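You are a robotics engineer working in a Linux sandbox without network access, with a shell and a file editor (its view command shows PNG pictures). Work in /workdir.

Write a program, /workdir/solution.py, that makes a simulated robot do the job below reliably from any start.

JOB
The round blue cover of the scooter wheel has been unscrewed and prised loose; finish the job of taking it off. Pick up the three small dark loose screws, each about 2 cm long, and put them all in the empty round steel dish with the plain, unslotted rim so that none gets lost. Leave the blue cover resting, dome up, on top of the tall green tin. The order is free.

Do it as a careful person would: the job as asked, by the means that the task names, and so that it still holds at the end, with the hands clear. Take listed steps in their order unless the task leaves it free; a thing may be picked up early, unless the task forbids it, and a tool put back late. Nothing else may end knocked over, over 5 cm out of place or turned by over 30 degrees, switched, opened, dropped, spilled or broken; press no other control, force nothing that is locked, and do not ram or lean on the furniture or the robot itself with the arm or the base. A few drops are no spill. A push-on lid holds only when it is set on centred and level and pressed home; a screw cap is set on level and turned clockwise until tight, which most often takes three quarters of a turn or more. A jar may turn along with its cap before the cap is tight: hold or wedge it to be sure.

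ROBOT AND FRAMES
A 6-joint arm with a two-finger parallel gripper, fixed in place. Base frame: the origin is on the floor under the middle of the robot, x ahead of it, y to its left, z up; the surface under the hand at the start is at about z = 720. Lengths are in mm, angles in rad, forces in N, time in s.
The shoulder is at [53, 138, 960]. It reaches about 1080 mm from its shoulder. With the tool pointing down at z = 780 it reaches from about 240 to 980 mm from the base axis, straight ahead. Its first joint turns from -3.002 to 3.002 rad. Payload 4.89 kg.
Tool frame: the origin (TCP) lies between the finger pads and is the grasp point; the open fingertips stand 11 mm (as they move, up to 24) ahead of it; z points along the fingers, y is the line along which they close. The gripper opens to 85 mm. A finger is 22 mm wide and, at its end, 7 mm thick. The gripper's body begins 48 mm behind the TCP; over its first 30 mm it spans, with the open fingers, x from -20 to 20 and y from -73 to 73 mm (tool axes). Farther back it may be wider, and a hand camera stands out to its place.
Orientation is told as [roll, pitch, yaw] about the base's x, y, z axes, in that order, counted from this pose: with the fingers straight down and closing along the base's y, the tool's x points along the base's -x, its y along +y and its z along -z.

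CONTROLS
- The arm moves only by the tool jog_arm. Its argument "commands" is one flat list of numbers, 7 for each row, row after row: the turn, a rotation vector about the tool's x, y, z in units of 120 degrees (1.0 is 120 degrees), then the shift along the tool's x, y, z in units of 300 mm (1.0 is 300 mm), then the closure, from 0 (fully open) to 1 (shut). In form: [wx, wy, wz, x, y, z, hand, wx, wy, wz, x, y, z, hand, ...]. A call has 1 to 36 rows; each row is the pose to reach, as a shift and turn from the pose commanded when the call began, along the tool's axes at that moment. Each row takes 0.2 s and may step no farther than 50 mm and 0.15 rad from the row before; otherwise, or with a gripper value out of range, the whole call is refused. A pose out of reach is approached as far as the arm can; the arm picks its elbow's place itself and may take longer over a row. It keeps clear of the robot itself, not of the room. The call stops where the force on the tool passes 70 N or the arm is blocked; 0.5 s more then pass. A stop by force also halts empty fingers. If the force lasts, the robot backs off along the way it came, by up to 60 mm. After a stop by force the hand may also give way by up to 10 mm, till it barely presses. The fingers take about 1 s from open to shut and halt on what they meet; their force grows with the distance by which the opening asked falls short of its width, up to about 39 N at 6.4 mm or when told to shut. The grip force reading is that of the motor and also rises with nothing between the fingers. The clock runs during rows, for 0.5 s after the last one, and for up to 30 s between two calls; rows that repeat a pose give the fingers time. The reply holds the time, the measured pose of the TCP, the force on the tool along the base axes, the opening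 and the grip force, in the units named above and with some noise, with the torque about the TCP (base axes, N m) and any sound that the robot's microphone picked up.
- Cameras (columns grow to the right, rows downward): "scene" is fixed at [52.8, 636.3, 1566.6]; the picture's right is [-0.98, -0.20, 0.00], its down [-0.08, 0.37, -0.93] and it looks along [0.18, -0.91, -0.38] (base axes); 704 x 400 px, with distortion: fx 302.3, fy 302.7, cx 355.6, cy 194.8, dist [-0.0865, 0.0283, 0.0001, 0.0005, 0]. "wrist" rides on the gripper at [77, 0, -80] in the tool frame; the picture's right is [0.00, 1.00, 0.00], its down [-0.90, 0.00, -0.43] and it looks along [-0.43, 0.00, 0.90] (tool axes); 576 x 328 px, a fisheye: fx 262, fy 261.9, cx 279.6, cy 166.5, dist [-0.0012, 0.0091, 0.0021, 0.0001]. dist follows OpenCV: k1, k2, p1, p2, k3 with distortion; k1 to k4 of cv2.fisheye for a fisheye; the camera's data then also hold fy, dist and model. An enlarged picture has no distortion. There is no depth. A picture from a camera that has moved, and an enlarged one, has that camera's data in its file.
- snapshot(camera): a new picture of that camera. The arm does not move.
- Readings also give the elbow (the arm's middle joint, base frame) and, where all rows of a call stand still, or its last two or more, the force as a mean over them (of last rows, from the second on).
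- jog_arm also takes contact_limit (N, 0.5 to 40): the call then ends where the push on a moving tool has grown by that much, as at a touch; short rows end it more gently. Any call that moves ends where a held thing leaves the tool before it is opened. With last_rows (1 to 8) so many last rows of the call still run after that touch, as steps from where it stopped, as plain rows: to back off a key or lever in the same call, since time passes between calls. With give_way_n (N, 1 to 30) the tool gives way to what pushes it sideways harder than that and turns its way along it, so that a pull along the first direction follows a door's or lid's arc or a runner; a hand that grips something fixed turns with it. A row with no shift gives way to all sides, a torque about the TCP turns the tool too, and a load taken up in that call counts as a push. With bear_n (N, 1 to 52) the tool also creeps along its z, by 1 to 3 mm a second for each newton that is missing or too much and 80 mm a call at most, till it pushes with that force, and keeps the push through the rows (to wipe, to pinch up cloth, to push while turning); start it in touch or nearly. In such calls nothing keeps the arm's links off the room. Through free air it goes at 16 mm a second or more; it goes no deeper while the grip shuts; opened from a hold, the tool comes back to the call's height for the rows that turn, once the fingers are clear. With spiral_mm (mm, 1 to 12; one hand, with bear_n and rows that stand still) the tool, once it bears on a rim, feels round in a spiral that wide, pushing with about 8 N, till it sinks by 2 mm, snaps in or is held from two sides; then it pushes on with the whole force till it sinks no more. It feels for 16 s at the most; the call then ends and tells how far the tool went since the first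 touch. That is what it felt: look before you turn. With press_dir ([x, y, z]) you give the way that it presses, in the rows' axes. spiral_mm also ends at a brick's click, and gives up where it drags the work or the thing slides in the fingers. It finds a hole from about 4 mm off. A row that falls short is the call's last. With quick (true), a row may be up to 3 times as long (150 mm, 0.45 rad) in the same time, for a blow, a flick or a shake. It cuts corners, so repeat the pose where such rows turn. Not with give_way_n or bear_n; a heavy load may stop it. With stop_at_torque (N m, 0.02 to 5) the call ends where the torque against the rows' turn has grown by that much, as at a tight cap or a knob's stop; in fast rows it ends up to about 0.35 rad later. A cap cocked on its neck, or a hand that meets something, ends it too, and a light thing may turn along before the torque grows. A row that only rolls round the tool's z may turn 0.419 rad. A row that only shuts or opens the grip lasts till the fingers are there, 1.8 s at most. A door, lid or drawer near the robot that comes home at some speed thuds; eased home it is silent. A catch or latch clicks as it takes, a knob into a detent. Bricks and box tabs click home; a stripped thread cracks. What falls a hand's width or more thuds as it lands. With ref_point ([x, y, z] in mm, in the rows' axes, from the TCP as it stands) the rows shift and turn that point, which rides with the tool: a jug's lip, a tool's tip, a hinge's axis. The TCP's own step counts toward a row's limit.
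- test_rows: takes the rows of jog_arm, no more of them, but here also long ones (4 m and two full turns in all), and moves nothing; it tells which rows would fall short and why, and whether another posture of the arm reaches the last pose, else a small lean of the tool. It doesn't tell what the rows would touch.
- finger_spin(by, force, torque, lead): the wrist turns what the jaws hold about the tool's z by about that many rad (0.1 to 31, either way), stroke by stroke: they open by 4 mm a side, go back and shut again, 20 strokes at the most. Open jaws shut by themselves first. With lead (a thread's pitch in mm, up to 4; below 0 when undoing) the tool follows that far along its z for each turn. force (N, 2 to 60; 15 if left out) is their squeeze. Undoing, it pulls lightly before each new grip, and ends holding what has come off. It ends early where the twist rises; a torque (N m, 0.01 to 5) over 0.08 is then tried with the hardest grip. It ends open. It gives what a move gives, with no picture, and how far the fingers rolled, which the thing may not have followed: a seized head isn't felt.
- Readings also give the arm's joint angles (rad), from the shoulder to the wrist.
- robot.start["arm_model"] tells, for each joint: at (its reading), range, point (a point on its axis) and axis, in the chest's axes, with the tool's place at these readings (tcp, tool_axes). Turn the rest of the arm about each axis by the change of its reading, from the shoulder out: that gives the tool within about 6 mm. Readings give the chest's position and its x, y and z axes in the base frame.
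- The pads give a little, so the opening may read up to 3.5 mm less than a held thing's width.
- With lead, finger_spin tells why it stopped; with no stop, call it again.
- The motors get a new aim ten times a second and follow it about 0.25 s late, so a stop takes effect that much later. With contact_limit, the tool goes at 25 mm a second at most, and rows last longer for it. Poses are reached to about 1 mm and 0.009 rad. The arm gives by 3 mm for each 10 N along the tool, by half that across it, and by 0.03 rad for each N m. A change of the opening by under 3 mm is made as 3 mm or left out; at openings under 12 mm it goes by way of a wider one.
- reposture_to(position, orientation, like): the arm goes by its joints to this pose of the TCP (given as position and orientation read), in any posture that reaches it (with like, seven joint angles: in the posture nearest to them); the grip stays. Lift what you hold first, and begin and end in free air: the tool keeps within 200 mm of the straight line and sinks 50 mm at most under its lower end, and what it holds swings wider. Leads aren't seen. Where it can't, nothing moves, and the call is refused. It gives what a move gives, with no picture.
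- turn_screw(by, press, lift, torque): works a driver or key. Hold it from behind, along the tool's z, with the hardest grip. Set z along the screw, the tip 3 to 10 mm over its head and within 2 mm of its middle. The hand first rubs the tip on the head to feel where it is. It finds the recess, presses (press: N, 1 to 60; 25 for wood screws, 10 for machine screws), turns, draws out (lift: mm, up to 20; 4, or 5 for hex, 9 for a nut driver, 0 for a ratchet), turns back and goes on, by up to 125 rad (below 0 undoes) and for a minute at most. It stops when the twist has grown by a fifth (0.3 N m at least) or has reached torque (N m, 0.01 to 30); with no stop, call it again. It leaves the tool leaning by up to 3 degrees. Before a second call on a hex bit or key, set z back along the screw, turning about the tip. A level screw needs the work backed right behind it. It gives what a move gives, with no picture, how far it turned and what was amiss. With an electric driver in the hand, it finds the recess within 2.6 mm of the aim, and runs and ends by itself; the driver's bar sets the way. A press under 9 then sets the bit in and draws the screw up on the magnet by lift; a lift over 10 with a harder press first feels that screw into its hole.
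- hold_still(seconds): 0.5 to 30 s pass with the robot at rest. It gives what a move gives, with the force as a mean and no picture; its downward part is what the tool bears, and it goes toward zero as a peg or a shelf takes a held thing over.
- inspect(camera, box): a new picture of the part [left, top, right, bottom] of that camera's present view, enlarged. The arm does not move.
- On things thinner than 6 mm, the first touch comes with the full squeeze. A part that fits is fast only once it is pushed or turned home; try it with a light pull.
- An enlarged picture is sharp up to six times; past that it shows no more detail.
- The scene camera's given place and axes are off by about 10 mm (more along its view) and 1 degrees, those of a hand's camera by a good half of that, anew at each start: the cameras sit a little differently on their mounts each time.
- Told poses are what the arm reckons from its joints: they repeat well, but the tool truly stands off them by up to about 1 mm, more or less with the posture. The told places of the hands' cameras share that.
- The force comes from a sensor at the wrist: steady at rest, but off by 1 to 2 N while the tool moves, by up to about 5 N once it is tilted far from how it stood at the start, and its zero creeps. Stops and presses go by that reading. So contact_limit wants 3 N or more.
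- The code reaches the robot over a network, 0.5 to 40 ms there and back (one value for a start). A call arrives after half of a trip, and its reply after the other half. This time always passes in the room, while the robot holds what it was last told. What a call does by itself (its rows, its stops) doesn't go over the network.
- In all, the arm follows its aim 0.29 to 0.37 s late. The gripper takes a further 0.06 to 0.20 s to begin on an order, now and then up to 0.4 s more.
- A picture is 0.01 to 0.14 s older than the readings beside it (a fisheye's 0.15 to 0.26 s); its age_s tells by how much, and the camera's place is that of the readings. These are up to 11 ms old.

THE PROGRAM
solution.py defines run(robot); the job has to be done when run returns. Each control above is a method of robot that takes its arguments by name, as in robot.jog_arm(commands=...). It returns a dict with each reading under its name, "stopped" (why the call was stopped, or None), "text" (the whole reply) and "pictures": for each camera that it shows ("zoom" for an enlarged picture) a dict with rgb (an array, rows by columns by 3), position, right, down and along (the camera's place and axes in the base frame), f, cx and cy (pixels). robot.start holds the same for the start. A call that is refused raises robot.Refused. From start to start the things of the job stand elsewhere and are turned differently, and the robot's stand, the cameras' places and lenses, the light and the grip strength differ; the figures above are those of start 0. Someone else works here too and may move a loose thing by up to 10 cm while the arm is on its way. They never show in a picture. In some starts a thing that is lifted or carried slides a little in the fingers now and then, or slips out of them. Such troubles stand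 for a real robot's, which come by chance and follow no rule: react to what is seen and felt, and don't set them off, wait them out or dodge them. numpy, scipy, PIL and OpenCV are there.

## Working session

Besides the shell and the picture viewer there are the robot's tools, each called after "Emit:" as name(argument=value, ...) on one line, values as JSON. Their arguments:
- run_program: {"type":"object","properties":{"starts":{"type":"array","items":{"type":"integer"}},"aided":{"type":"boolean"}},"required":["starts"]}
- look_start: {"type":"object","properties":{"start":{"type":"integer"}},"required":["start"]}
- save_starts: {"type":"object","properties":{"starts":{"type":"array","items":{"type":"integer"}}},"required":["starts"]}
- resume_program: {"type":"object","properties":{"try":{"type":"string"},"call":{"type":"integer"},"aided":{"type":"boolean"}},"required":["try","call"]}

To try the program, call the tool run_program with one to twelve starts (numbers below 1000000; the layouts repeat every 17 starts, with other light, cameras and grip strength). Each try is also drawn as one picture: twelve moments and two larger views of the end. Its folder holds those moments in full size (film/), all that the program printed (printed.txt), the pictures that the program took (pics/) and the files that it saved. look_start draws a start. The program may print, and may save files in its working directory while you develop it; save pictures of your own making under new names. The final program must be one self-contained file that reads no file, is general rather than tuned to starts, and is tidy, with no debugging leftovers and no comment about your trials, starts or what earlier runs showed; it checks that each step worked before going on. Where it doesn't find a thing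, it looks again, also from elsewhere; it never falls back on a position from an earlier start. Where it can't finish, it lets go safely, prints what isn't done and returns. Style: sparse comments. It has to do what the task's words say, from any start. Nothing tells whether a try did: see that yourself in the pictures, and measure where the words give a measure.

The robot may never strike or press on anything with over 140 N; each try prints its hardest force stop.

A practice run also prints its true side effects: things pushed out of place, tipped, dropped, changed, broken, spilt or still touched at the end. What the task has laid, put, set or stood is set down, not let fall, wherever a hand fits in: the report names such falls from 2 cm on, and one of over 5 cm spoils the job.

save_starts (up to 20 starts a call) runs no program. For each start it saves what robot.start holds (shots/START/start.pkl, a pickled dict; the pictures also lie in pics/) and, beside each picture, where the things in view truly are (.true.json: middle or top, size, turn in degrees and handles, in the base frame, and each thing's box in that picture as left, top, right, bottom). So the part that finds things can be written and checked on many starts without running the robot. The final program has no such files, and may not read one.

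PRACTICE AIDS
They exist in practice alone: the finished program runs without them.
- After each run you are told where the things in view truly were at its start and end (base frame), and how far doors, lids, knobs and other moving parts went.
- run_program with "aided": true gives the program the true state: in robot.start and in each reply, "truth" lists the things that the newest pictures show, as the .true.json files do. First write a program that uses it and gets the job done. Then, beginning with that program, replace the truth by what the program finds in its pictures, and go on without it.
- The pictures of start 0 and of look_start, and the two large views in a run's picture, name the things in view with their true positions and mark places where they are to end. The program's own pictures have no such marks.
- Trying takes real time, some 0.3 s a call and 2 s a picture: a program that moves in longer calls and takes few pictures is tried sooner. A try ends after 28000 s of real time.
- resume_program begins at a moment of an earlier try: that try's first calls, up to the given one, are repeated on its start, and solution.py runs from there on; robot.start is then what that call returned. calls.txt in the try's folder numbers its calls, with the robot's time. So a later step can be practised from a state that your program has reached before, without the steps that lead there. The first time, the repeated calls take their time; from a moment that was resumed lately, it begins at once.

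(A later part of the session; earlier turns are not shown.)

View /workdir/v/a.png

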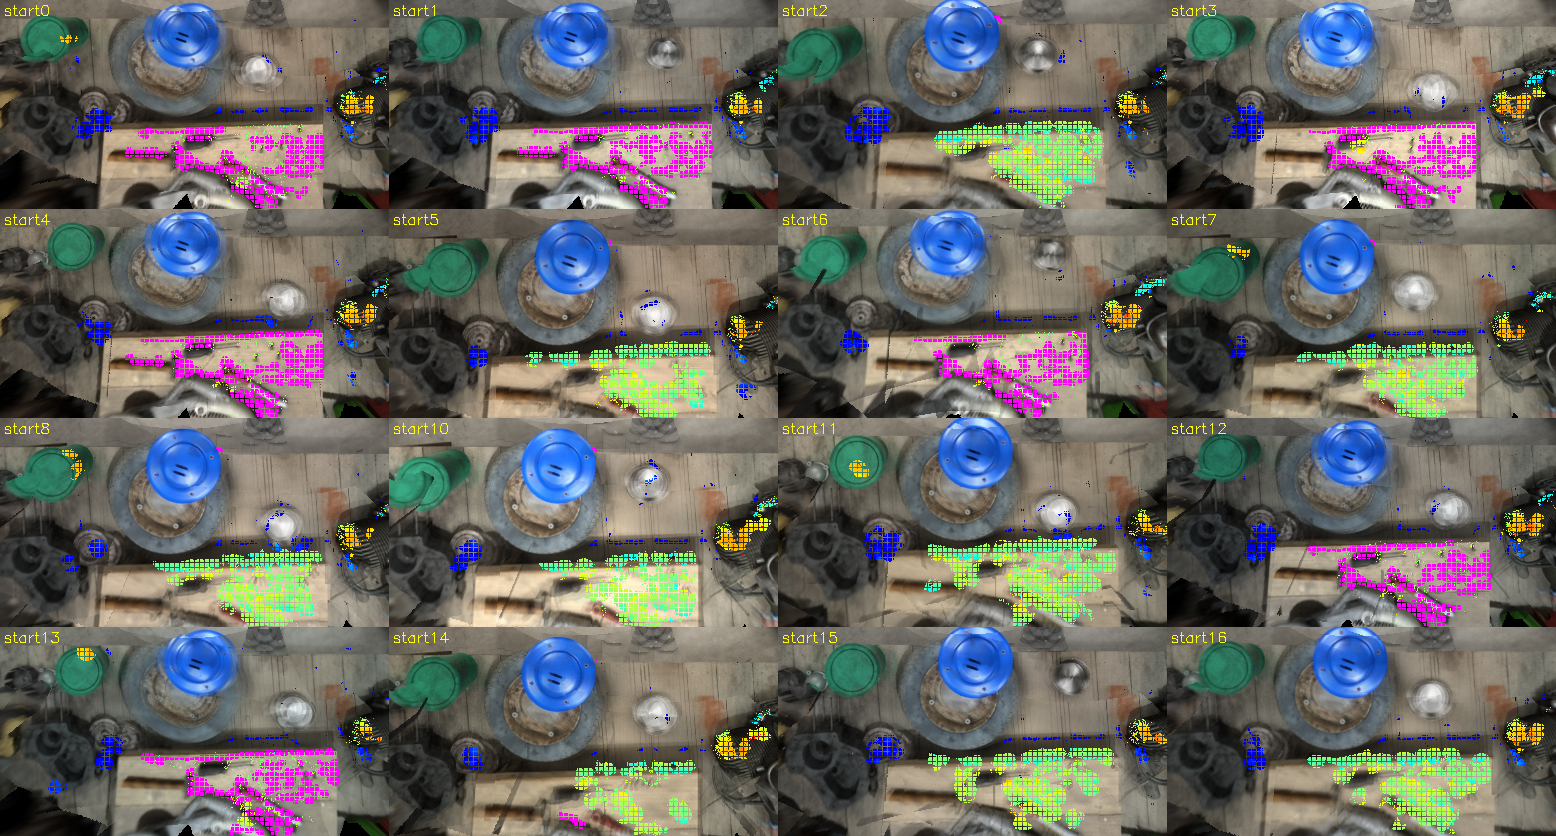

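```bash
cd /workdir && cat build.sh && wc -l core.py job.py foot.py && cat core.py
```

```text
cat core.py job.py foot.py > solution.py && python3 -c "import solution"
  765 core.py
  545 job.py
   38 foot.py
 1348 total
"""Put the three cover screws into the steel dish and rest the wheel cover on the green tin."""
import itertools

import cv2
import numpy as np
from scipy import ndimage, optimize
from scipy.spatial import cKDTree
from scipy.spatial.transform import Rotation as Rot

UP = np.array([0.0, 0.0, 1.0])
DOWN = np.diag([-1.0, 1.0, -1.0])
FULL_GAP = 85.0
BENCH_HEIGHT = 720.0
SCREW_COUNT = 3

# Round things as (radius, height) profiles, in mm.
DISH = ((75.0, 42.0), (63.5, 14.0))
COVER = ((134.5, 0.0), (133.5, 2.0), (64.0, 17.3), (40.0, 20.0), (5.0, 21.5))
TIN = ((74.7, 0.0), (74.7, 178.0))
HEAD = ((5.9, 15.8), (6.0, 17.4), (5.2, 18.8), (3.0, 19.9))
SHANK = ((2.6, 0.0), (2.9, 0.7), (2.9, 15.8))
TYRE_RING, TYRE_TUBE = 170.0, 47.0

# The cover is pinched at this radius and height, with the fingers sloped like its flange.
PINCH_RADIUS, PINCH_HEIGHT, FLANGE_SLOPE = 123.0, 3.0, 0.07
SEAT_DEPTH = 7.0
COVER_GAP = 32.0

# Viewpoints over the bench: TCP, then yaw, pitch and roll of the hand.
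SURVEY = (
    ((620, 0, 1100), (1.1, 0.0, 0.0)),
    ((620, 0, 1100), (0.0, 0.3, 0.0)),
    ((620, 0, 1100), (-1.1, 0.0, 0.0)),
    ((600, -250, 1100), (-0.3, 0.1, -0.4)),
    ((520, -560, 1110), (-0.5, 0.0, 0.0)),
    ((560, -280, 1110), (0.0, 0.0, 0.0)),
    ((720, -120, 1080), (0.0, -0.2, 0.35)),
    ((740, 130, 1100), (0.0, -0.2, -0.3)),
    ((780, 30, 1060), (0.0, -0.25, 0.0)),
)
WORK_LOW, WORK_HIGH = (380.0, -950.0), (1130.0, 450.0)
TURNING_PLACES = ((520, -50, 1120), (560, -200, 1150))
SIDE_POSTURE = (-0.4, 0.4, 0.0, 2.3, 1.2, -2.0, 1.5)


class Trouble(Exception):
    """A step did not work."""


# ---------------------------------------------------------------- geometry

def unit(v):
    return v / np.linalg.norm(v, axis=-1, keepdims=True)


def turn(rotvec):
    return Rot.from_rotvec(rotvec).as_matrix()


def toward(heading):
    return np.array([np.cos(heading), np.sin(heading), 0.0])


def outward(point):
    return toward(np.arctan2(point[1], point[0]))


def apart(a, b):
    return float(np.hypot(a[0] - b[0], a[1] - b[1]))


def ranges(points, centre):
    return np.hypot(points[..., 0] - centre[0], points[..., 1] - centre[1])


def hand_down(yaw=0.0, lean=0.0, way=UP):
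    """Fingers down, turned by yaw, their tips then leaned toward a level direction."""
    return turn(lean * np.cross(way, UP)) @ turn(yaw * UP) @ DOWN


def hand_level(heading, normal=UP):
    """Fingers toward the heading, sloped to pinch the flange of a cover with this normal."""
    inward = unit(np.cross(toward(heading - np.pi / 2), -normal))
    z = inward * np.cos(FLANGE_SLOPE) + normal * np.sin(FLANGE_SLOPE)
    x = unit(np.cross(z, normal))
    return np.column_stack([x, np.cross(z, x), z])


def frame_on(axis):
    a = unit(np.cross(axis, np.eye(3)[np.argmin(abs(axis))]))
    return a, np.cross(axis, a)


def solid(profile, base, axis=UP, n=48):
    """Points on a body of revolution."""
    a, b = frame_on(axis)
    t = np.arange(n) * 2 * np.pi / n
    ring = np.cos(t)[:, None] * a + np.sin(t)[:, None] * b
    return np.concatenate([base + r * ring + h * axis for r, h in profile])


def plane_grid(low, high, step, z=0.0):
    x, y = np.meshgrid(np.arange(low[0], high[0], step), np.arange(low[1], high[1], step), indexing='ij')
    return np.stack([x, y, np.full_like(x, z)], -1)


def finger_reach(gap):
    """How far the fingertips stand ahead of the TCP at this opening."""
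    return 24.0 - 13.0 * (max(gap, 0.0) / FULL_GAP) ** 2.5


def fingertips(gap):
    """Corners of the fingertips in the tool frame."""
    return np.array(list(itertools.product((-11, 11), (-gap / 2 - 7, gap / 2 + 7), [finger_reach(gap)])))


def hand_spheres(gap):
    """The gripper, camera and wrist as rows of (x, y, z, radius) in the tool frame."""
    half, tip = gap / 2, finger_reach(gap)
    finger = [(x, half + 3.5 + (z > 20) * 2, tip - z, 4 + (z > 20) * 2) for x in (-7.5, 0, 7.5) for z in (4, 12, 22, 32)]
    finger += [(0, half + 12, tip - 47, 14), (0, half + 18, tip - 66, 18), (0, half / 2 + 28, -68, 22)]
    body = [(0, 0, z, 43) for z in range(-95, -300, -35)] + [(77, 0, -86, 26), (50, 0, -105, 25)]
    return np.array(finger + [(x, -y, z, r) for x, y, z, r in finger] + body, float)


def between(start, end, n):
    """n poses on the straight way from one pose to another, the first left out."""
    (p, R), (q, S) = start, end
    w = Rot.from_matrix(R.T @ S).as_rotvec()
    return [(p + (q - p) * t, R @ turn(w * t)) for t in np.arange(1, n + 1) / n]


# ---------------------------------------------------------------- pictures

class View:
    """A picture of the hand camera with its projection, corrected for the mount's error."""

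    def __init__(self, pic, tcp, tool, gap, mount):
        self.pic, self.tcp, self.tool, self.gap = pic, tcp, tool, gap
        self.rgb = np.ascontiguousarray(pic['rgb'])
        self.h, self.w = self.rgb.shape[:2]
        self.f = np.array([pic['f'], pic.get('fy', pic['f'])], float)
        self.c = np.array([pic['cx'], pic['cy']], float) - 0.5
        self.fisheye = pic.get('model') == 'fisheye'
        self.k = np.array(pic.get('dist', np.zeros(4)), float)
        self.set_mount(mount)
        self.clear = self._clear_pixels()

    def set_mount(self, mount):
        told = np.column_stack([self.pic['right'], self.pic['down'], self.pic['along']])
        self.axes = turn(self.tool @ mount[3:]) @ told
        self.pos = self.pic['position'] + self.tool @ mount[:3]

    def _clear_pixels(self):
        """Mask of what is neither gripper nor the lens's dark border."""
        mask = np.ones((self.h, self.w), np.uint8)
        half, tip = self.gap / 2, finger_reach(self.gap)
        boxes = (((-13, 13), (half - 1.5, half + 10), (tip - 42, tip + 2)),
                 ((-14, 14), (half - 1.5, half + 17), (tip - 50, tip - 22)),
                 ((-20, 20), (half - 6, half + 31), (tip - 70, tip - 46)),
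                 ((-20, 20), (0, 70), (-75, -50)))
        for side, box in itertools.product((-1, 1), boxes):
            grid = np.array(list(itertools.product(*[np.linspace(*span, 4) for span in box])))
            uv = self.project(self.tcp + grid * [1, side, 1] @ self.tool.T)
            cv2.fillConvexPoly(mask, cv2.convexHull(np.int32(np.clip(uv, -2e4, 2e4))), 0)
        if self.fisheye:
            v, u = np.mgrid[:self.h, :self.w]
            mask[np.hypot(u - self.c[0], v - self.c[1]) > 0.485 * self.w] = 0
        mask[[0, -1]] = mask[:, [0, -1]] = 0
        return mask

    def _radius(self, t):
        k, t2 = self.k, t * t
        return t * (1 + t2 * (k[0] + t2 * (k[1] + t2 * (k[2] + t2 * k[3]))))

    def project(self, points):
        d = (points - self.pos) @ self.axes
        if self.fisheye:
            r = np.hypot(d[..., 0], d[..., 1]) + 1e-9
            scale = self._radius(np.minimum(np.arctan2(r, d[..., 2]), 1.7)) / r
        else:
            scale = 1 / np.maximum(d[..., 2], 1e-3)
        return d[..., :2] * scale[..., None] * self.f + self.c

    def local_rays(self, uv):
        m = (uv - self.c) / self.f
        if not self.fisheye:
            return unit(np.concatenate([m, np.ones_like(m[..., :1])], -1))
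        r = np.linalg.norm(m, axis=-1, keepdims=True) + 1e-9
        t = r.copy()
        for _ in range(5):
            t += r - self._radius(t)
        return np.concatenate([m / r * np.sin(t), np.cos(t)], -1)

    def shows(self, point):
        return bool(sample(self.clear, self.project(point)[None, None])[0, 0])


def sample(image, uv):
    uv = np.float32(uv)
    return cv2.remap(image, uv[..., 0], uv[..., 1], cv2.INTER_LINEAR)


def smooth(image, sigma):
    return cv2.GaussianBlur(np.float32(image), (0, 0), sigma)


def square(n):
    return np.ones((n, n), np.uint8)


def edge_field(image, blur, soft):
    """Edges as doubled-angle vectors whose length saturates at 1, whatever the lighting."""
    log = smooth(np.log(image + 10.0), blur)
    gx, gy = (cv2.Sobel(log, cv2.CV_32F, *d, scale=0.125) for d in ((1, 0), (0, 1)))
    gx, gy = (np.dstack([g.mean(-1), 3 * (g[..., 0] - g[..., 2])]) for g in (gx, gy))
    energy = (gx * gx + gy * gy).sum(-1) + soft ** 2
    return np.dstack([(gx * gx - gy * gy).sum(-1) / energy, 2 * (gx * gy).sum(-1) / energy])


# ---------------------------------------------------------------- the room

def meet(a, da, b, db):
    """Nearest approach of ray pairs: point, angular miss, both ranges, sine of the parallax."""
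    n, d = np.cross(da, db), b - a
    s = np.linalg.norm(n, axis=1) + 1e-9
    ta, tb = np.sum(np.cross(d, db) * n, 1) / s ** 2, np.sum(np.cross(d, da) * n, 1) / s ** 2
    return a + da * ta[:, None], np.sum(d * n, 1) / s / (np.hypot(ta, tb) + 1e-9), ta, tb, s


def calibrate(views):
    """The error of the camera's mount and a cloud of points, from features shared by the views."""
    sift = cv2.SIFT_create(2000, contrastThreshold=0.02, enable_precise_upscale=True)
    features = []
    for view in views:
        big = cv2.resize(view.rgb, None, fx=2, fy=2, interpolation=cv2.INTER_CUBIC)
        grey = cv2.createCLAHE(2.0, (8, 5)).apply(cv2.cvtColor(big, cv2.COLOR_RGB2GRAY))
        keys, desc = sift.detectAndCompute(grey, cv2.resize(view.clear, None, fx=2, fy=2))
        if len(keys) > 20:
            uv = np.array([k.pt for k in keys]) / 2 - 0.25
            features.append((view, view.local_rays(uv), np.sqrt(desc / desc.sum(1, keepdims=True))))
    pairs = []
    for (a, ra, da), (b, rb, db) in itertools.combinations(features, 2):
        likeness = da @ db.T
        second, first = (1 - np.partition(likeness, -2, axis=1)[:, -2:]).T
        unique = first < 0.64 * second
        ra, rb = ra[unique], rb[likeness.argmax(1)[unique]]
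        _, miss, ta, tb, s = meet(a.pos, ra @ a.axes.T, b.pos, rb @ b.axes.T)
        ok = (abs(miss) < 0.06) & (np.minimum(ta, tb) > 150) & (np.maximum(ta, tb) < 800) & (s > 0.1)
        pairs.append((a, ra[ok], b, rb[ok]))
    if sum(len(pair[1]) for pair in pairs) < 200:
        raise Trouble('the pictures share too few features')
    scale = np.array([1, 1, 1, 0.002, 0.002, 0.002])

    def triangulate(x):
        for view in views:
            view.set_mount(x * scale)
        met = [meet(a.pos, ra @ a.axes.T, b.pos, rb @ b.axes.T) for a, ra, b, rb in pairs]
        return np.concatenate([m[0] for m in met]), 1000 * np.concatenate([m[1] for m in met])

    x = np.zeros(6)
    for spread in (12, 4, 1.5):
        x = optimize.least_squares(lambda x: triangulate(x)[1], x, loss='cauchy', f_scale=spread).x
    points, miss = triangulate(x)
    points = points[abs(miss) < 3]
    return x * scale, points[cKDTree(points).query(points, 4)[0][:, -1] < 22]


def likeness_at(views, grid, heights):
    """For each height, how alike the views look at the places of the grid."""
    images = [np.dstack([smooth(np.log(view.rgb + 12.0), 1.0), np.float32(view.clear)]) for view in views]
    likeness = []
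    for height in heights:
        level = grid + height * UP
        total = squares = weight = weights = 0.0
        for view, image in zip(views, images):
            flat = sample(image, view.project(level))
            w = (flat[..., 3] > 0.99) * np.float32(np.clip(unit(view.pos - level)[..., 2] - 0.35, 0, 1))
            detail = flat[..., :3] - smooth(flat[..., :3], 2.3)
            detail *= (w / np.sqrt(smooth((detail ** 2).sum(-1), 1.4) + 2e-4))[..., None]
            total, squares = total + detail, squares + (detail ** 2).sum(-1)
            weight, weights = weight + w, weights + w * w
        likeness.append(smooth(((total ** 2).sum(-1) - squares) / (weight ** 2 - weights + 0.3), 1.8))
    return np.array(likeness)


def find_surfaces(views, table):
    """Points on top of things, and points on the largest level surface well above the bench."""
    grid, heights = plane_grid(WORK_LOW, WORK_HIGH, 4.5), table + np.arange(0, 290, 6.5)
    likeness = likeness_at(views, grid, heights)
    best, sure = likeness.argmax(0), likeness.max(0) > 0.3
    tops = (grid + heights[best][..., None] * UP)[sure]
    index = np.argmax(np.bincount(best[sure], minlength=len(heights)) * (heights > table + 60))
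    parts = ndimage.label(ndimage.binary_opening(sure & (abs(best - index) <= 1), square(3)))[0]
    board = (parts > 0) & (np.bincount(parts.ravel())[parts] > 150)
    if not board.any():
        raise Trouble('the raised board is not in sight')
    steps = np.linspace(-6, 6, 7)
    a, b, _ = np.polyfit(steps, likeness_at(views, grid, heights[index] + steps)[:, board].mean(1), 2)
    return tops, grid[board] + (heights[index] + np.clip(-b / (2 * a), -6, 6)) * UP


def commonest_level(z):
    counts, edges = np.histogram(z, np.arange(z.min() - 5, z.max() + 6))
    level = edges[ndimage.gaussian_filter1d(counts * 1.0, 1.5).argmax()]
    for _ in range(6):
        level = np.median(z[abs(z - level) < 6])
    return float(level)


def find_wheel(cloud, table):
    """Middle of the tyre that lies on the bench."""
    high = cloud[abs(cloud[:, 2] - table - 1.7 * TYRE_TUBE) < 0.45 * TYRE_TUBE]

    def off_tyre(xy):
        return np.hypot(ranges(high, xy) - TYRE_RING, high[:, 2] - table - TYRE_TUBE) - TYRE_TUBE

    spots = plane_grid(WORK_LOW, WORK_HIGH, 12.0)[..., :2].reshape(-1, 2)
    xy = max(spots, key=lambda xy: np.sum(abs(off_tyre(xy)) < 6))
    return np.r_[optimize.least_squares(off_tyre, xy, loss='cauchy', f_scale=2).x, table]


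class Room:
    """The levels of the bench and of the raised board, and what stands in the way."""

    def __init__(self, views, cloud):
        low = abs(cloud[:, 2] - BENCH_HEIGHT) < 40
        if low.sum() < 30:
            raise Trouble('the bench is not in sight')
        self.table = commonest_level(cloud[low, 2])
        tops, board = find_surfaces(views, self.table)
        self.board = float(board[0, 2])
        self.surfaces = {self.table: cloud[abs(cloud[:, 2] - self.table) < 4], self.board: board}
        self.front = np.percentile(self.surfaces[self.table][:, 0], 0.5) - 10
        self.wheel = find_wheel(cloud, self.table)

        # Matches by likeness alone count only next to matched features.
        tops = tops[cKDTree(cloud[abs(cloud[:, 2] - self.board) > 30]).query(tops)[0] < 35]
        things = np.vstack([cloud, tops, board, board - 20 * UP])
        self.things = things[(things[:, 2] > self.table + 15) & (things[:, 0] > self.front)]
        self.forget(self.wheel, TYRE_RING + TYRE_TUBE + 25)
        tube = [(TYRE_RING + TYRE_TUBE * np.cos(t), TYRE_TUBE * (1 + np.sin(t))) for t in np.linspace(-0.9, 2.6, 60)]
        hub = [(r, 1.8 * TYRE_TUBE) for r in np.arange(5, 130, 12)]
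        self.tyre = solid(tube + hub, self.wheel, n=300)

    def forget(self, centre, radius):
        """Drop the points of a thing that has a model of its own."""
        self.things = self.things[ranges(self.things, centre) > radius]


class Obstacles:
    def __init__(self, *clouds):
< truncated lines 359-475 >
...ray[2])
            fits.append(refine(fit_outlines([(view, rays)], model, guess, (20, 5), 0.1)))
    best = max(fits, key=support, default=None)
    note(colour, best, None if best is None else (support(best), len(agreeing(best, 3.5)), len(views)))
    if best is None or support(best) < 70 or len(agreeing(best, 3.5)) < min(2, len(views)):
        return None
    return best


class Cover:
    """The cover by the middle of its rim and its normal."""

    def __init__(self, centre, normal=UP):
        self.centre, self.normal = np.array(centre, float), unit(normal)
        self.tilt = float(np.arccos(min(self.normal[2], 1.0)))

    def silhouette(self):
        return solid(COVER, self.centre, self.normal)

    def points(self):
        radii, heights = np.array(COVER[::-1]).T
        return solid([(r, np.interp(r, radii, heights)) for r in np.arange(4, 135, 10)], self.centre, self.normal, 90)

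    def pinch(self, heading):
        """The hand's pose that pinches the rim, pointing toward the heading."""
        R = hand_level(heading, self.normal)
        return self.centre - PINCH_RADIUS * np.cross(self.normal, R[:, 0]) + PINCH_HEIGHT * self.normal, R


def find_cover(views, height, expected=None):
    """The cover, looked for at about that height and round an expected middle, or None."""
    def cover(x):
        return Cover(x[:3], np.r_[x[3:], 100.0])

    x = find_by_outline(views, 'blue', lambda x: cover(x).silhouette(), height, lambda point: np.r_[point, 0, 0],
                        None if expected is None else np.r_[expected, 0, 0])
    return None if x is None else cover(x)


def fit_held_cover(view, cover):
    """The cover, tipped about the fingers as the view shows it."""
    def tipped(angles):
        swing = turn(np.r_[angles, 0] / 100)
        return Cover(view.tcp + swing @ (cover.centre - view.tcp), swing @ cover.normal)

    patches = [p for p in outlines(view, 'blue') if np.median(abs(outline_error(*p, cover.silhouette()))) < 25]
    return tipped(fit_outlines(patches, lambda angles: tipped(angles).silhouette(), np.zeros(2), (6, 1.2), 0.3))


def find_tin(views, table, expected=None):
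    """The foot of the upright green tin, or None."""
    xy = find_by_outline(views, 'green', lambda xy: solid(TIN, np.r_[xy, table]), table + TIN[1][1] / 2,
                         lambda point: point[:2], None if expected is None else expected[:2])
    return None if xy is None else np.r_[xy, table]


# ---------------------------------------------------------------- the screws

class Screw:
    """A screw on a level surface: standing on its tip, or lying with its head toward a heading."""

    def __init__(self, xy, level, heading=None, score=0.0):
        self.level, self.heading, self.score = level, heading, score
        self.standing = heading is None
        self.centre = np.array([xy[0], xy[1], level + (10.0 if self.standing else 4.6)])
        self.axis = UP if self.standing else unit(toward(heading) + 0.192 * UP)

    def points(self, part=HEAD + SHANK, n=8):
        return solid(part, self.centre - 10 * self.axis, self.axis, n)

    def grasp(self, R):
        """For the hand turned so: the TCP, the opening, and how far the pads overlap the head."""
        head = self.centre + 7 * self.axis
        across = (self.points() - head) @ R[:, 1]
        middle, gap = head + R[:, 1] * (across.min() + across.max()) / 2, np.ptp(across) + 16
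        lowest = (np.vstack([fingertips(12.0), fingertips(gap)]) @ R.T)[:, 2].min()
        z = self.level + (5.0 if self.standing else 0.7) - lowest
        x = np.linspace(-9, 9, 19)
        depth = (middle[2] - z - R[2, 0] * x) / R[2, 2]
        bite = np.minimum(finger_reach(12.0) - depth, 11 - abs(x))
        i = np.argmax(np.minimum(bite, 8) - 0.05 * abs(x))
        return middle - R[:, 0] * x[i] - R[:, 2] * depth[i], float(gap), bite[i]

    def outline(self, view):
        """Pixels along the silhouette, and its normals there."""
        hulls = [cv2.convexHull(np.float32(view.project(self.points(part, 20))))[:, 0] for part in (HEAD, SHANK)]
        points, normals = [], []
        for hull, other, count in zip(hulls, hulls[::-1], (30, 32)):
            side = np.roll(hull, -1, 0) - hull
            length = np.linalg.norm(side, axis=1)
            ends = np.cumsum(length)
            at = (np.arange(count) + 0.5) / count * ends[-1]
            i = np.searchsorted(ends, at)
            p = hull[i] + side[i] * (1 - (ends[i] - at) / length[i])[:, None]
            edge = np.roll(other, -1, 0) - other
            outside = ((p[:, None] - other) * edge[:, ::-1] * [1, -1]).sum(-1).max(1) > 0
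            points.append(p[outside])
            normals.append(unit(side[i][outside] @ [[0, -1], [1, 0]]))
        return np.concatenate(points), np.concatenate(normals)


def fit_screw(views, xy, level, reach=6.0):
    """The screw within reach of xy whose silhouette lies best on the edges in the views."""
    spot, half = np.array([xy[0], xy[1], level + 8.0]), 96
    v, u = np.mgrid[-half:half, -half:half]
    patches = []
    for view in views:
        if view.shows(spot) and np.linalg.norm(spot - view.pos) < 560:
            uv = view.project(spot)
            zoom = 3 / np.linalg.norm(view.project(spot + view.axes[:, 0]) - uv)
            where = np.dstack([u, v]) / zoom + uv
            patch = sample(smooth(view.rgb, max(0.3, 0.4 / zoom)), where)
            log, seen = np.log(patch.mean(-1) + 10), sample(view.clear, where)[..., None]
            fields = [np.dstack([edge_field(patch, s, 0.05 / s), smooth(log, s)]) * seen for s in (2.2, 1.0)]
            patches.append((view, uv, zoom, fields))

    def best_near(xy, heading, reach, step, fine):
        screw = Screw(xy, level, heading)
        shifts = plane_grid((-reach, -reach), (reach + step / 2,) * 2, step).reshape(-1, 3)
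        scores = np.zeros(len(shifts))
        for view, uv, zoom, fields in patches:
            points, normals = screw.outline(view)
            moved = view.project(screw.centre + shifts) - view.project(screw.centre)
            at = (points - uv + moved[:, None]) * zoom + half
            edge, outer, inner = (sample(fields[fine], at + d * normals) for d in (0, 4, -4))
            nx, ny = normals.T
            aligned = edge[..., 0] * (nx * nx - ny * ny) + edge[..., 1] * 2 * nx * ny
            scores += np.mean(0.7 * aligned + 0.3 * np.tanh(4 * (outer - inner)[..., 2]), 1) / len(patches)
        return Screw(screw.centre + shifts[scores.argmax()], level, heading, float(scores.max()))

    def best(screws):
        return max(screws, key=lambda screw: screw.score)

    standing = best_near(xy, None, reach, 0.75, 0)
    lying = best(best_near(xy, heading, reach, 0.75, 0) for heading in np.arange(24) * np.pi / 12)
    return best([best_near(standing.centre, None, 1.0, 0.2, 1)]
                + [best_near(lying.centre, lying.heading + d, 1.0, 0.2, 1) for d in np.linspace(-0.15, 0.15, 5)])


def dark_spots(views, level, low, high):
    """Places on a level where the views agree on a screw-sized dark patch, likeliest first."""
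    ring = np.int32(np.round([16 * toward(a)[:2] for a in np.arange(12) * np.pi / 6]))
    maps = []
    for height in (5.0, 15.0):
        grid = plane_grid(np.subtract(low, 20), np.add(high, 20), 1.0, level + height)
        total = count = 0.0
        for view in views:
            uv = view.project(grid)
            log = smooth(np.log(sample(view.rgb, uv)[..., :2].mean(-1) + 10), 2.0)
            around = np.sort([np.roll(log, shift, (0, 1)) for shift in ring], 0)
            seen = cv2.erode(sample(view.clear, uv), square(15)) * (np.linalg.norm(grid - view.pos, axis=-1) < 560)
            total, count = total + seen * np.minimum(around[:6].mean(0) - log, 0.9), count + seen
        maps.append(total / np.maximum(count, min(2, len(views))))
    blob = smooth(np.max(maps, 0), 2.0)
    peaks = np.argwhere(((blob > 0.1) & (blob == cv2.dilate(blob, square(13))))[20:-20, 20:-20]) + 20
    return grid[tuple(peaks[np.argsort(-blob[tuple(peaks.T)])].T)][:, :2]


def find_screws(views, level, low, high, wanted, least, reach=6.0):
    """Screws on a level that score at least so much, at places that wanted() accepts, best first."""
    spots = [xy for xy in dark_spots(views, level, low, high) if wanted(xy)][:24]
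    screws = []
    for screw in sorted((fit_screw(views, xy, level, reach) for xy in spots), key=lambda s: -s.score):
        if screw.score > least and all(apart(screw.centre, other.centre) > 13 for other in screws):
            screws.append(screw)
    note('screws', level, [(s.centre[:2], s.score) for s in screws])
    return screws


def clutter_round(screw, views):
    """Points on what lies next to the screw: where no view shows the bare surface."""
    grid = plane_grid(screw.centre - 54, screw.centre + 54, 3.0, screw.level)
    ring = abs(ranges(grid, screw.centre) - 22) < 7
    layers = np.array([grid + height * UP for height in (0, 6, 13, 20)])
    shown, bare = np.zeros((2, *layers.shape[:3]), bool)
    for view in views:
        log = smooth(np.log(view.rgb + 12.0), 3.0)
        colour, seen = (np.array([sample(image, view.project(at)) for at in layers]) for image in (log, view.clear))
        off = colour - np.median(colour[0][ring], 0)
        shown |= seen > 0
        bare |= (seen > 0) & (abs(off).max(-1) + np.ptp(off, axis=-1) < 0.4)
    points = layers[1:][np.logical_and.accumulate(shown & ~bare)[1:]]
    return points[ranges(points, screw.centre) > 14]


# ---------------------------------------------------------------- the arm

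class Arm:
    def __init__(self, robot):
        self.robot = robot
        self.mount = np.zeros(6)
        self.asked_gap = FULL_GAP
        self._read(robot.start)
        self.view = View(robot.start['pictures']['wrist'], self.p, self.R, self.gap, self.mount)
        model = robot.start['arm_model']
        chest, axes = np.array(robot.start['chest position']), np.array(robot.start['chest axes'])
        self.zero = np.array(model['at'])
        self.lowest, self.highest = np.array(model['range']).T
        self.joints = np.flatnonzero(self.highest > self.lowest)
        self.pivots, self.axes = np.array(model['point']) @ axes + chest, np.array(model['axis']) @ axes
        self.tip = np.array(model['tcp']) @ axes + chest, (np.array(model['tool_axes']) @ axes).T

    def _read(self, reply):
        self.p = np.array(reply['position'], float)
        self.R = Rot.from_euler('xyz', reply['orientation']).as_matrix() @ DOWN
        self.q = np.array(reply['joint angles'], float)
        self.gap = reply['finger_gap']
        self.stopped = reply['stopped']

    @property
    def pose(self):
        return self.p, self.R

    def holding(self):
        return self.asked_gap == 0 and self.gap > 2.5

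    def solve(self, p, R, seed=None, margin=0.08):
        """Joint angles for a pose, near the seed and that far from the joints' ends, or None."""
        q = np.array(self.q if seed is None else seed, float)
        low, high = self.lowest + margin, self.highest - margin
        low[3] = max(low[3], 0.3)
        for _ in range(40):
            turned, shift, pivots, axes = np.eye(3), np.zeros(3), [], []
            steps = turn(self.axes * (q - self.zero)[:, None])
            for i in self.joints:
                pivots.append(turned @ self.pivots[i] + shift)
                axes.append(turned @ self.axes[i])
                turned = turned @ steps[i]
                shift = pivots[-1] - turned @ self.pivots[i]
            tcp = turned @ self.tip[0] + shift
            error = np.r_[p - tcp, 300 * Rot.from_matrix(R @ (turned @ self.tip[1]).T).as_rotvec()]
            if np.linalg.norm(error) < 0.5:
                return q
            J = np.vstack([np.cross(axes, tcp - np.array(pivots)).T, 300 * np.array(axes).T])
            step = np.linalg.solve(J.T @ J + 50 * np.eye(len(self.joints)), J.T @ error)
            q[self.joints] = np.clip((q[self.joints] + step * min(1, 0.4 / abs(step).max())), low[self.joints], high[self.joints])
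        return None

    def _rows(self, poses):
        closure = 1 - self.asked_gap / FULL_GAP
        return [float(v) for p, R in poses for v in
                (*Rot.from_matrix(self.R.T @ R).as_rotvec() / np.radians(120), *self.R.T @ (p - self.p) / 300, closure)]

    def _way(self, p, R, step):
        angle = Rot.from_matrix(self.R.T @ R).magnitude()
        return between(self.pose, (p, R), int(max(np.linalg.norm(p - self.p) / step, angle / (0.003 * max(step, 15)))) + 1)

    def move(self, p, R=None, step=40.0, touch=None):
        """Go straight to a pose and settle, or stop at a touch of so many N. True if the pose was reached."""
        p, R = np.array(p, float), self.R if R is None else R
        way = self._way(p, R, step) + [(p, R)] * 2
        extra = {} if touch is None else {'contact_limit': touch}
        for first in range(0, len(way), 36):
            part = way[first:first + 36]
            self._read(self.robot.jog_arm(commands=self._rows(part), **extra))
            if self.stopped or np.linalg.norm(self.p - part[-1][0]) > 8:
                note('short', p, self.p, self.stopped)
                return False
        return True

    def can_pass(self, *poses):
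        """Whether the arm can go through these poses without meeting itself or a joint's end."""
        way = [pose for a, b in zip((self.pose,) + poses, poses) for pose in between(a, b, 8)]
        try:
            return 'short' not in self.robot.test_rows(commands=self._rows(way))['text']
        except self.robot.Refused:
            return False

    def reposture(self, p, R, q):
        angles = Rot.from_matrix(R @ DOWN).as_euler('xyz')
        try:
            self._read(self.robot.reposture_to(position=p.tolist(), orientation=angles.tolist(), like=q.tolist()))
        except self.robot.Refused as refusal:
            note('refused', refusal)
            return False
        return np.linalg.norm(self.p - p) < 8

    def grip(self, gap):
        self.asked_gap = gap
        for _ in range(2):
            self._read(self.robot.jog_arm(commands=self._rows([self.pose])))
            if gap == 0 or abs(self.gap - gap) < 4:
                break

    def look(self):
        picture = self.robot.snapshot(camera='wrist')['pictures']['wrist']
        self.view = View(picture, self.p, self.R, self.gap, self.mount)
        return self.view

    def zoom(self, point, radius):
        """An enlarged view of a ball round the point."""
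        view = self.view
        local = view.tcp + view.tool @ self.R.T @ (point - self.p)
        half = int(np.clip(view.f[0] * radius / np.linalg.norm(local - view.pos), 30, view.h // 2 - 1))
        u, v = np.int32(np.clip(view.project(local), half, np.array([view.w, view.h]) - half)).tolist()
        picture = self.robot.inspect(camera='wrist', box=[u - half, v - half, u + half, v + half])['pictures']['zoom']
        return View(picture, self.p, self.R, self.gap, self.mount)
```

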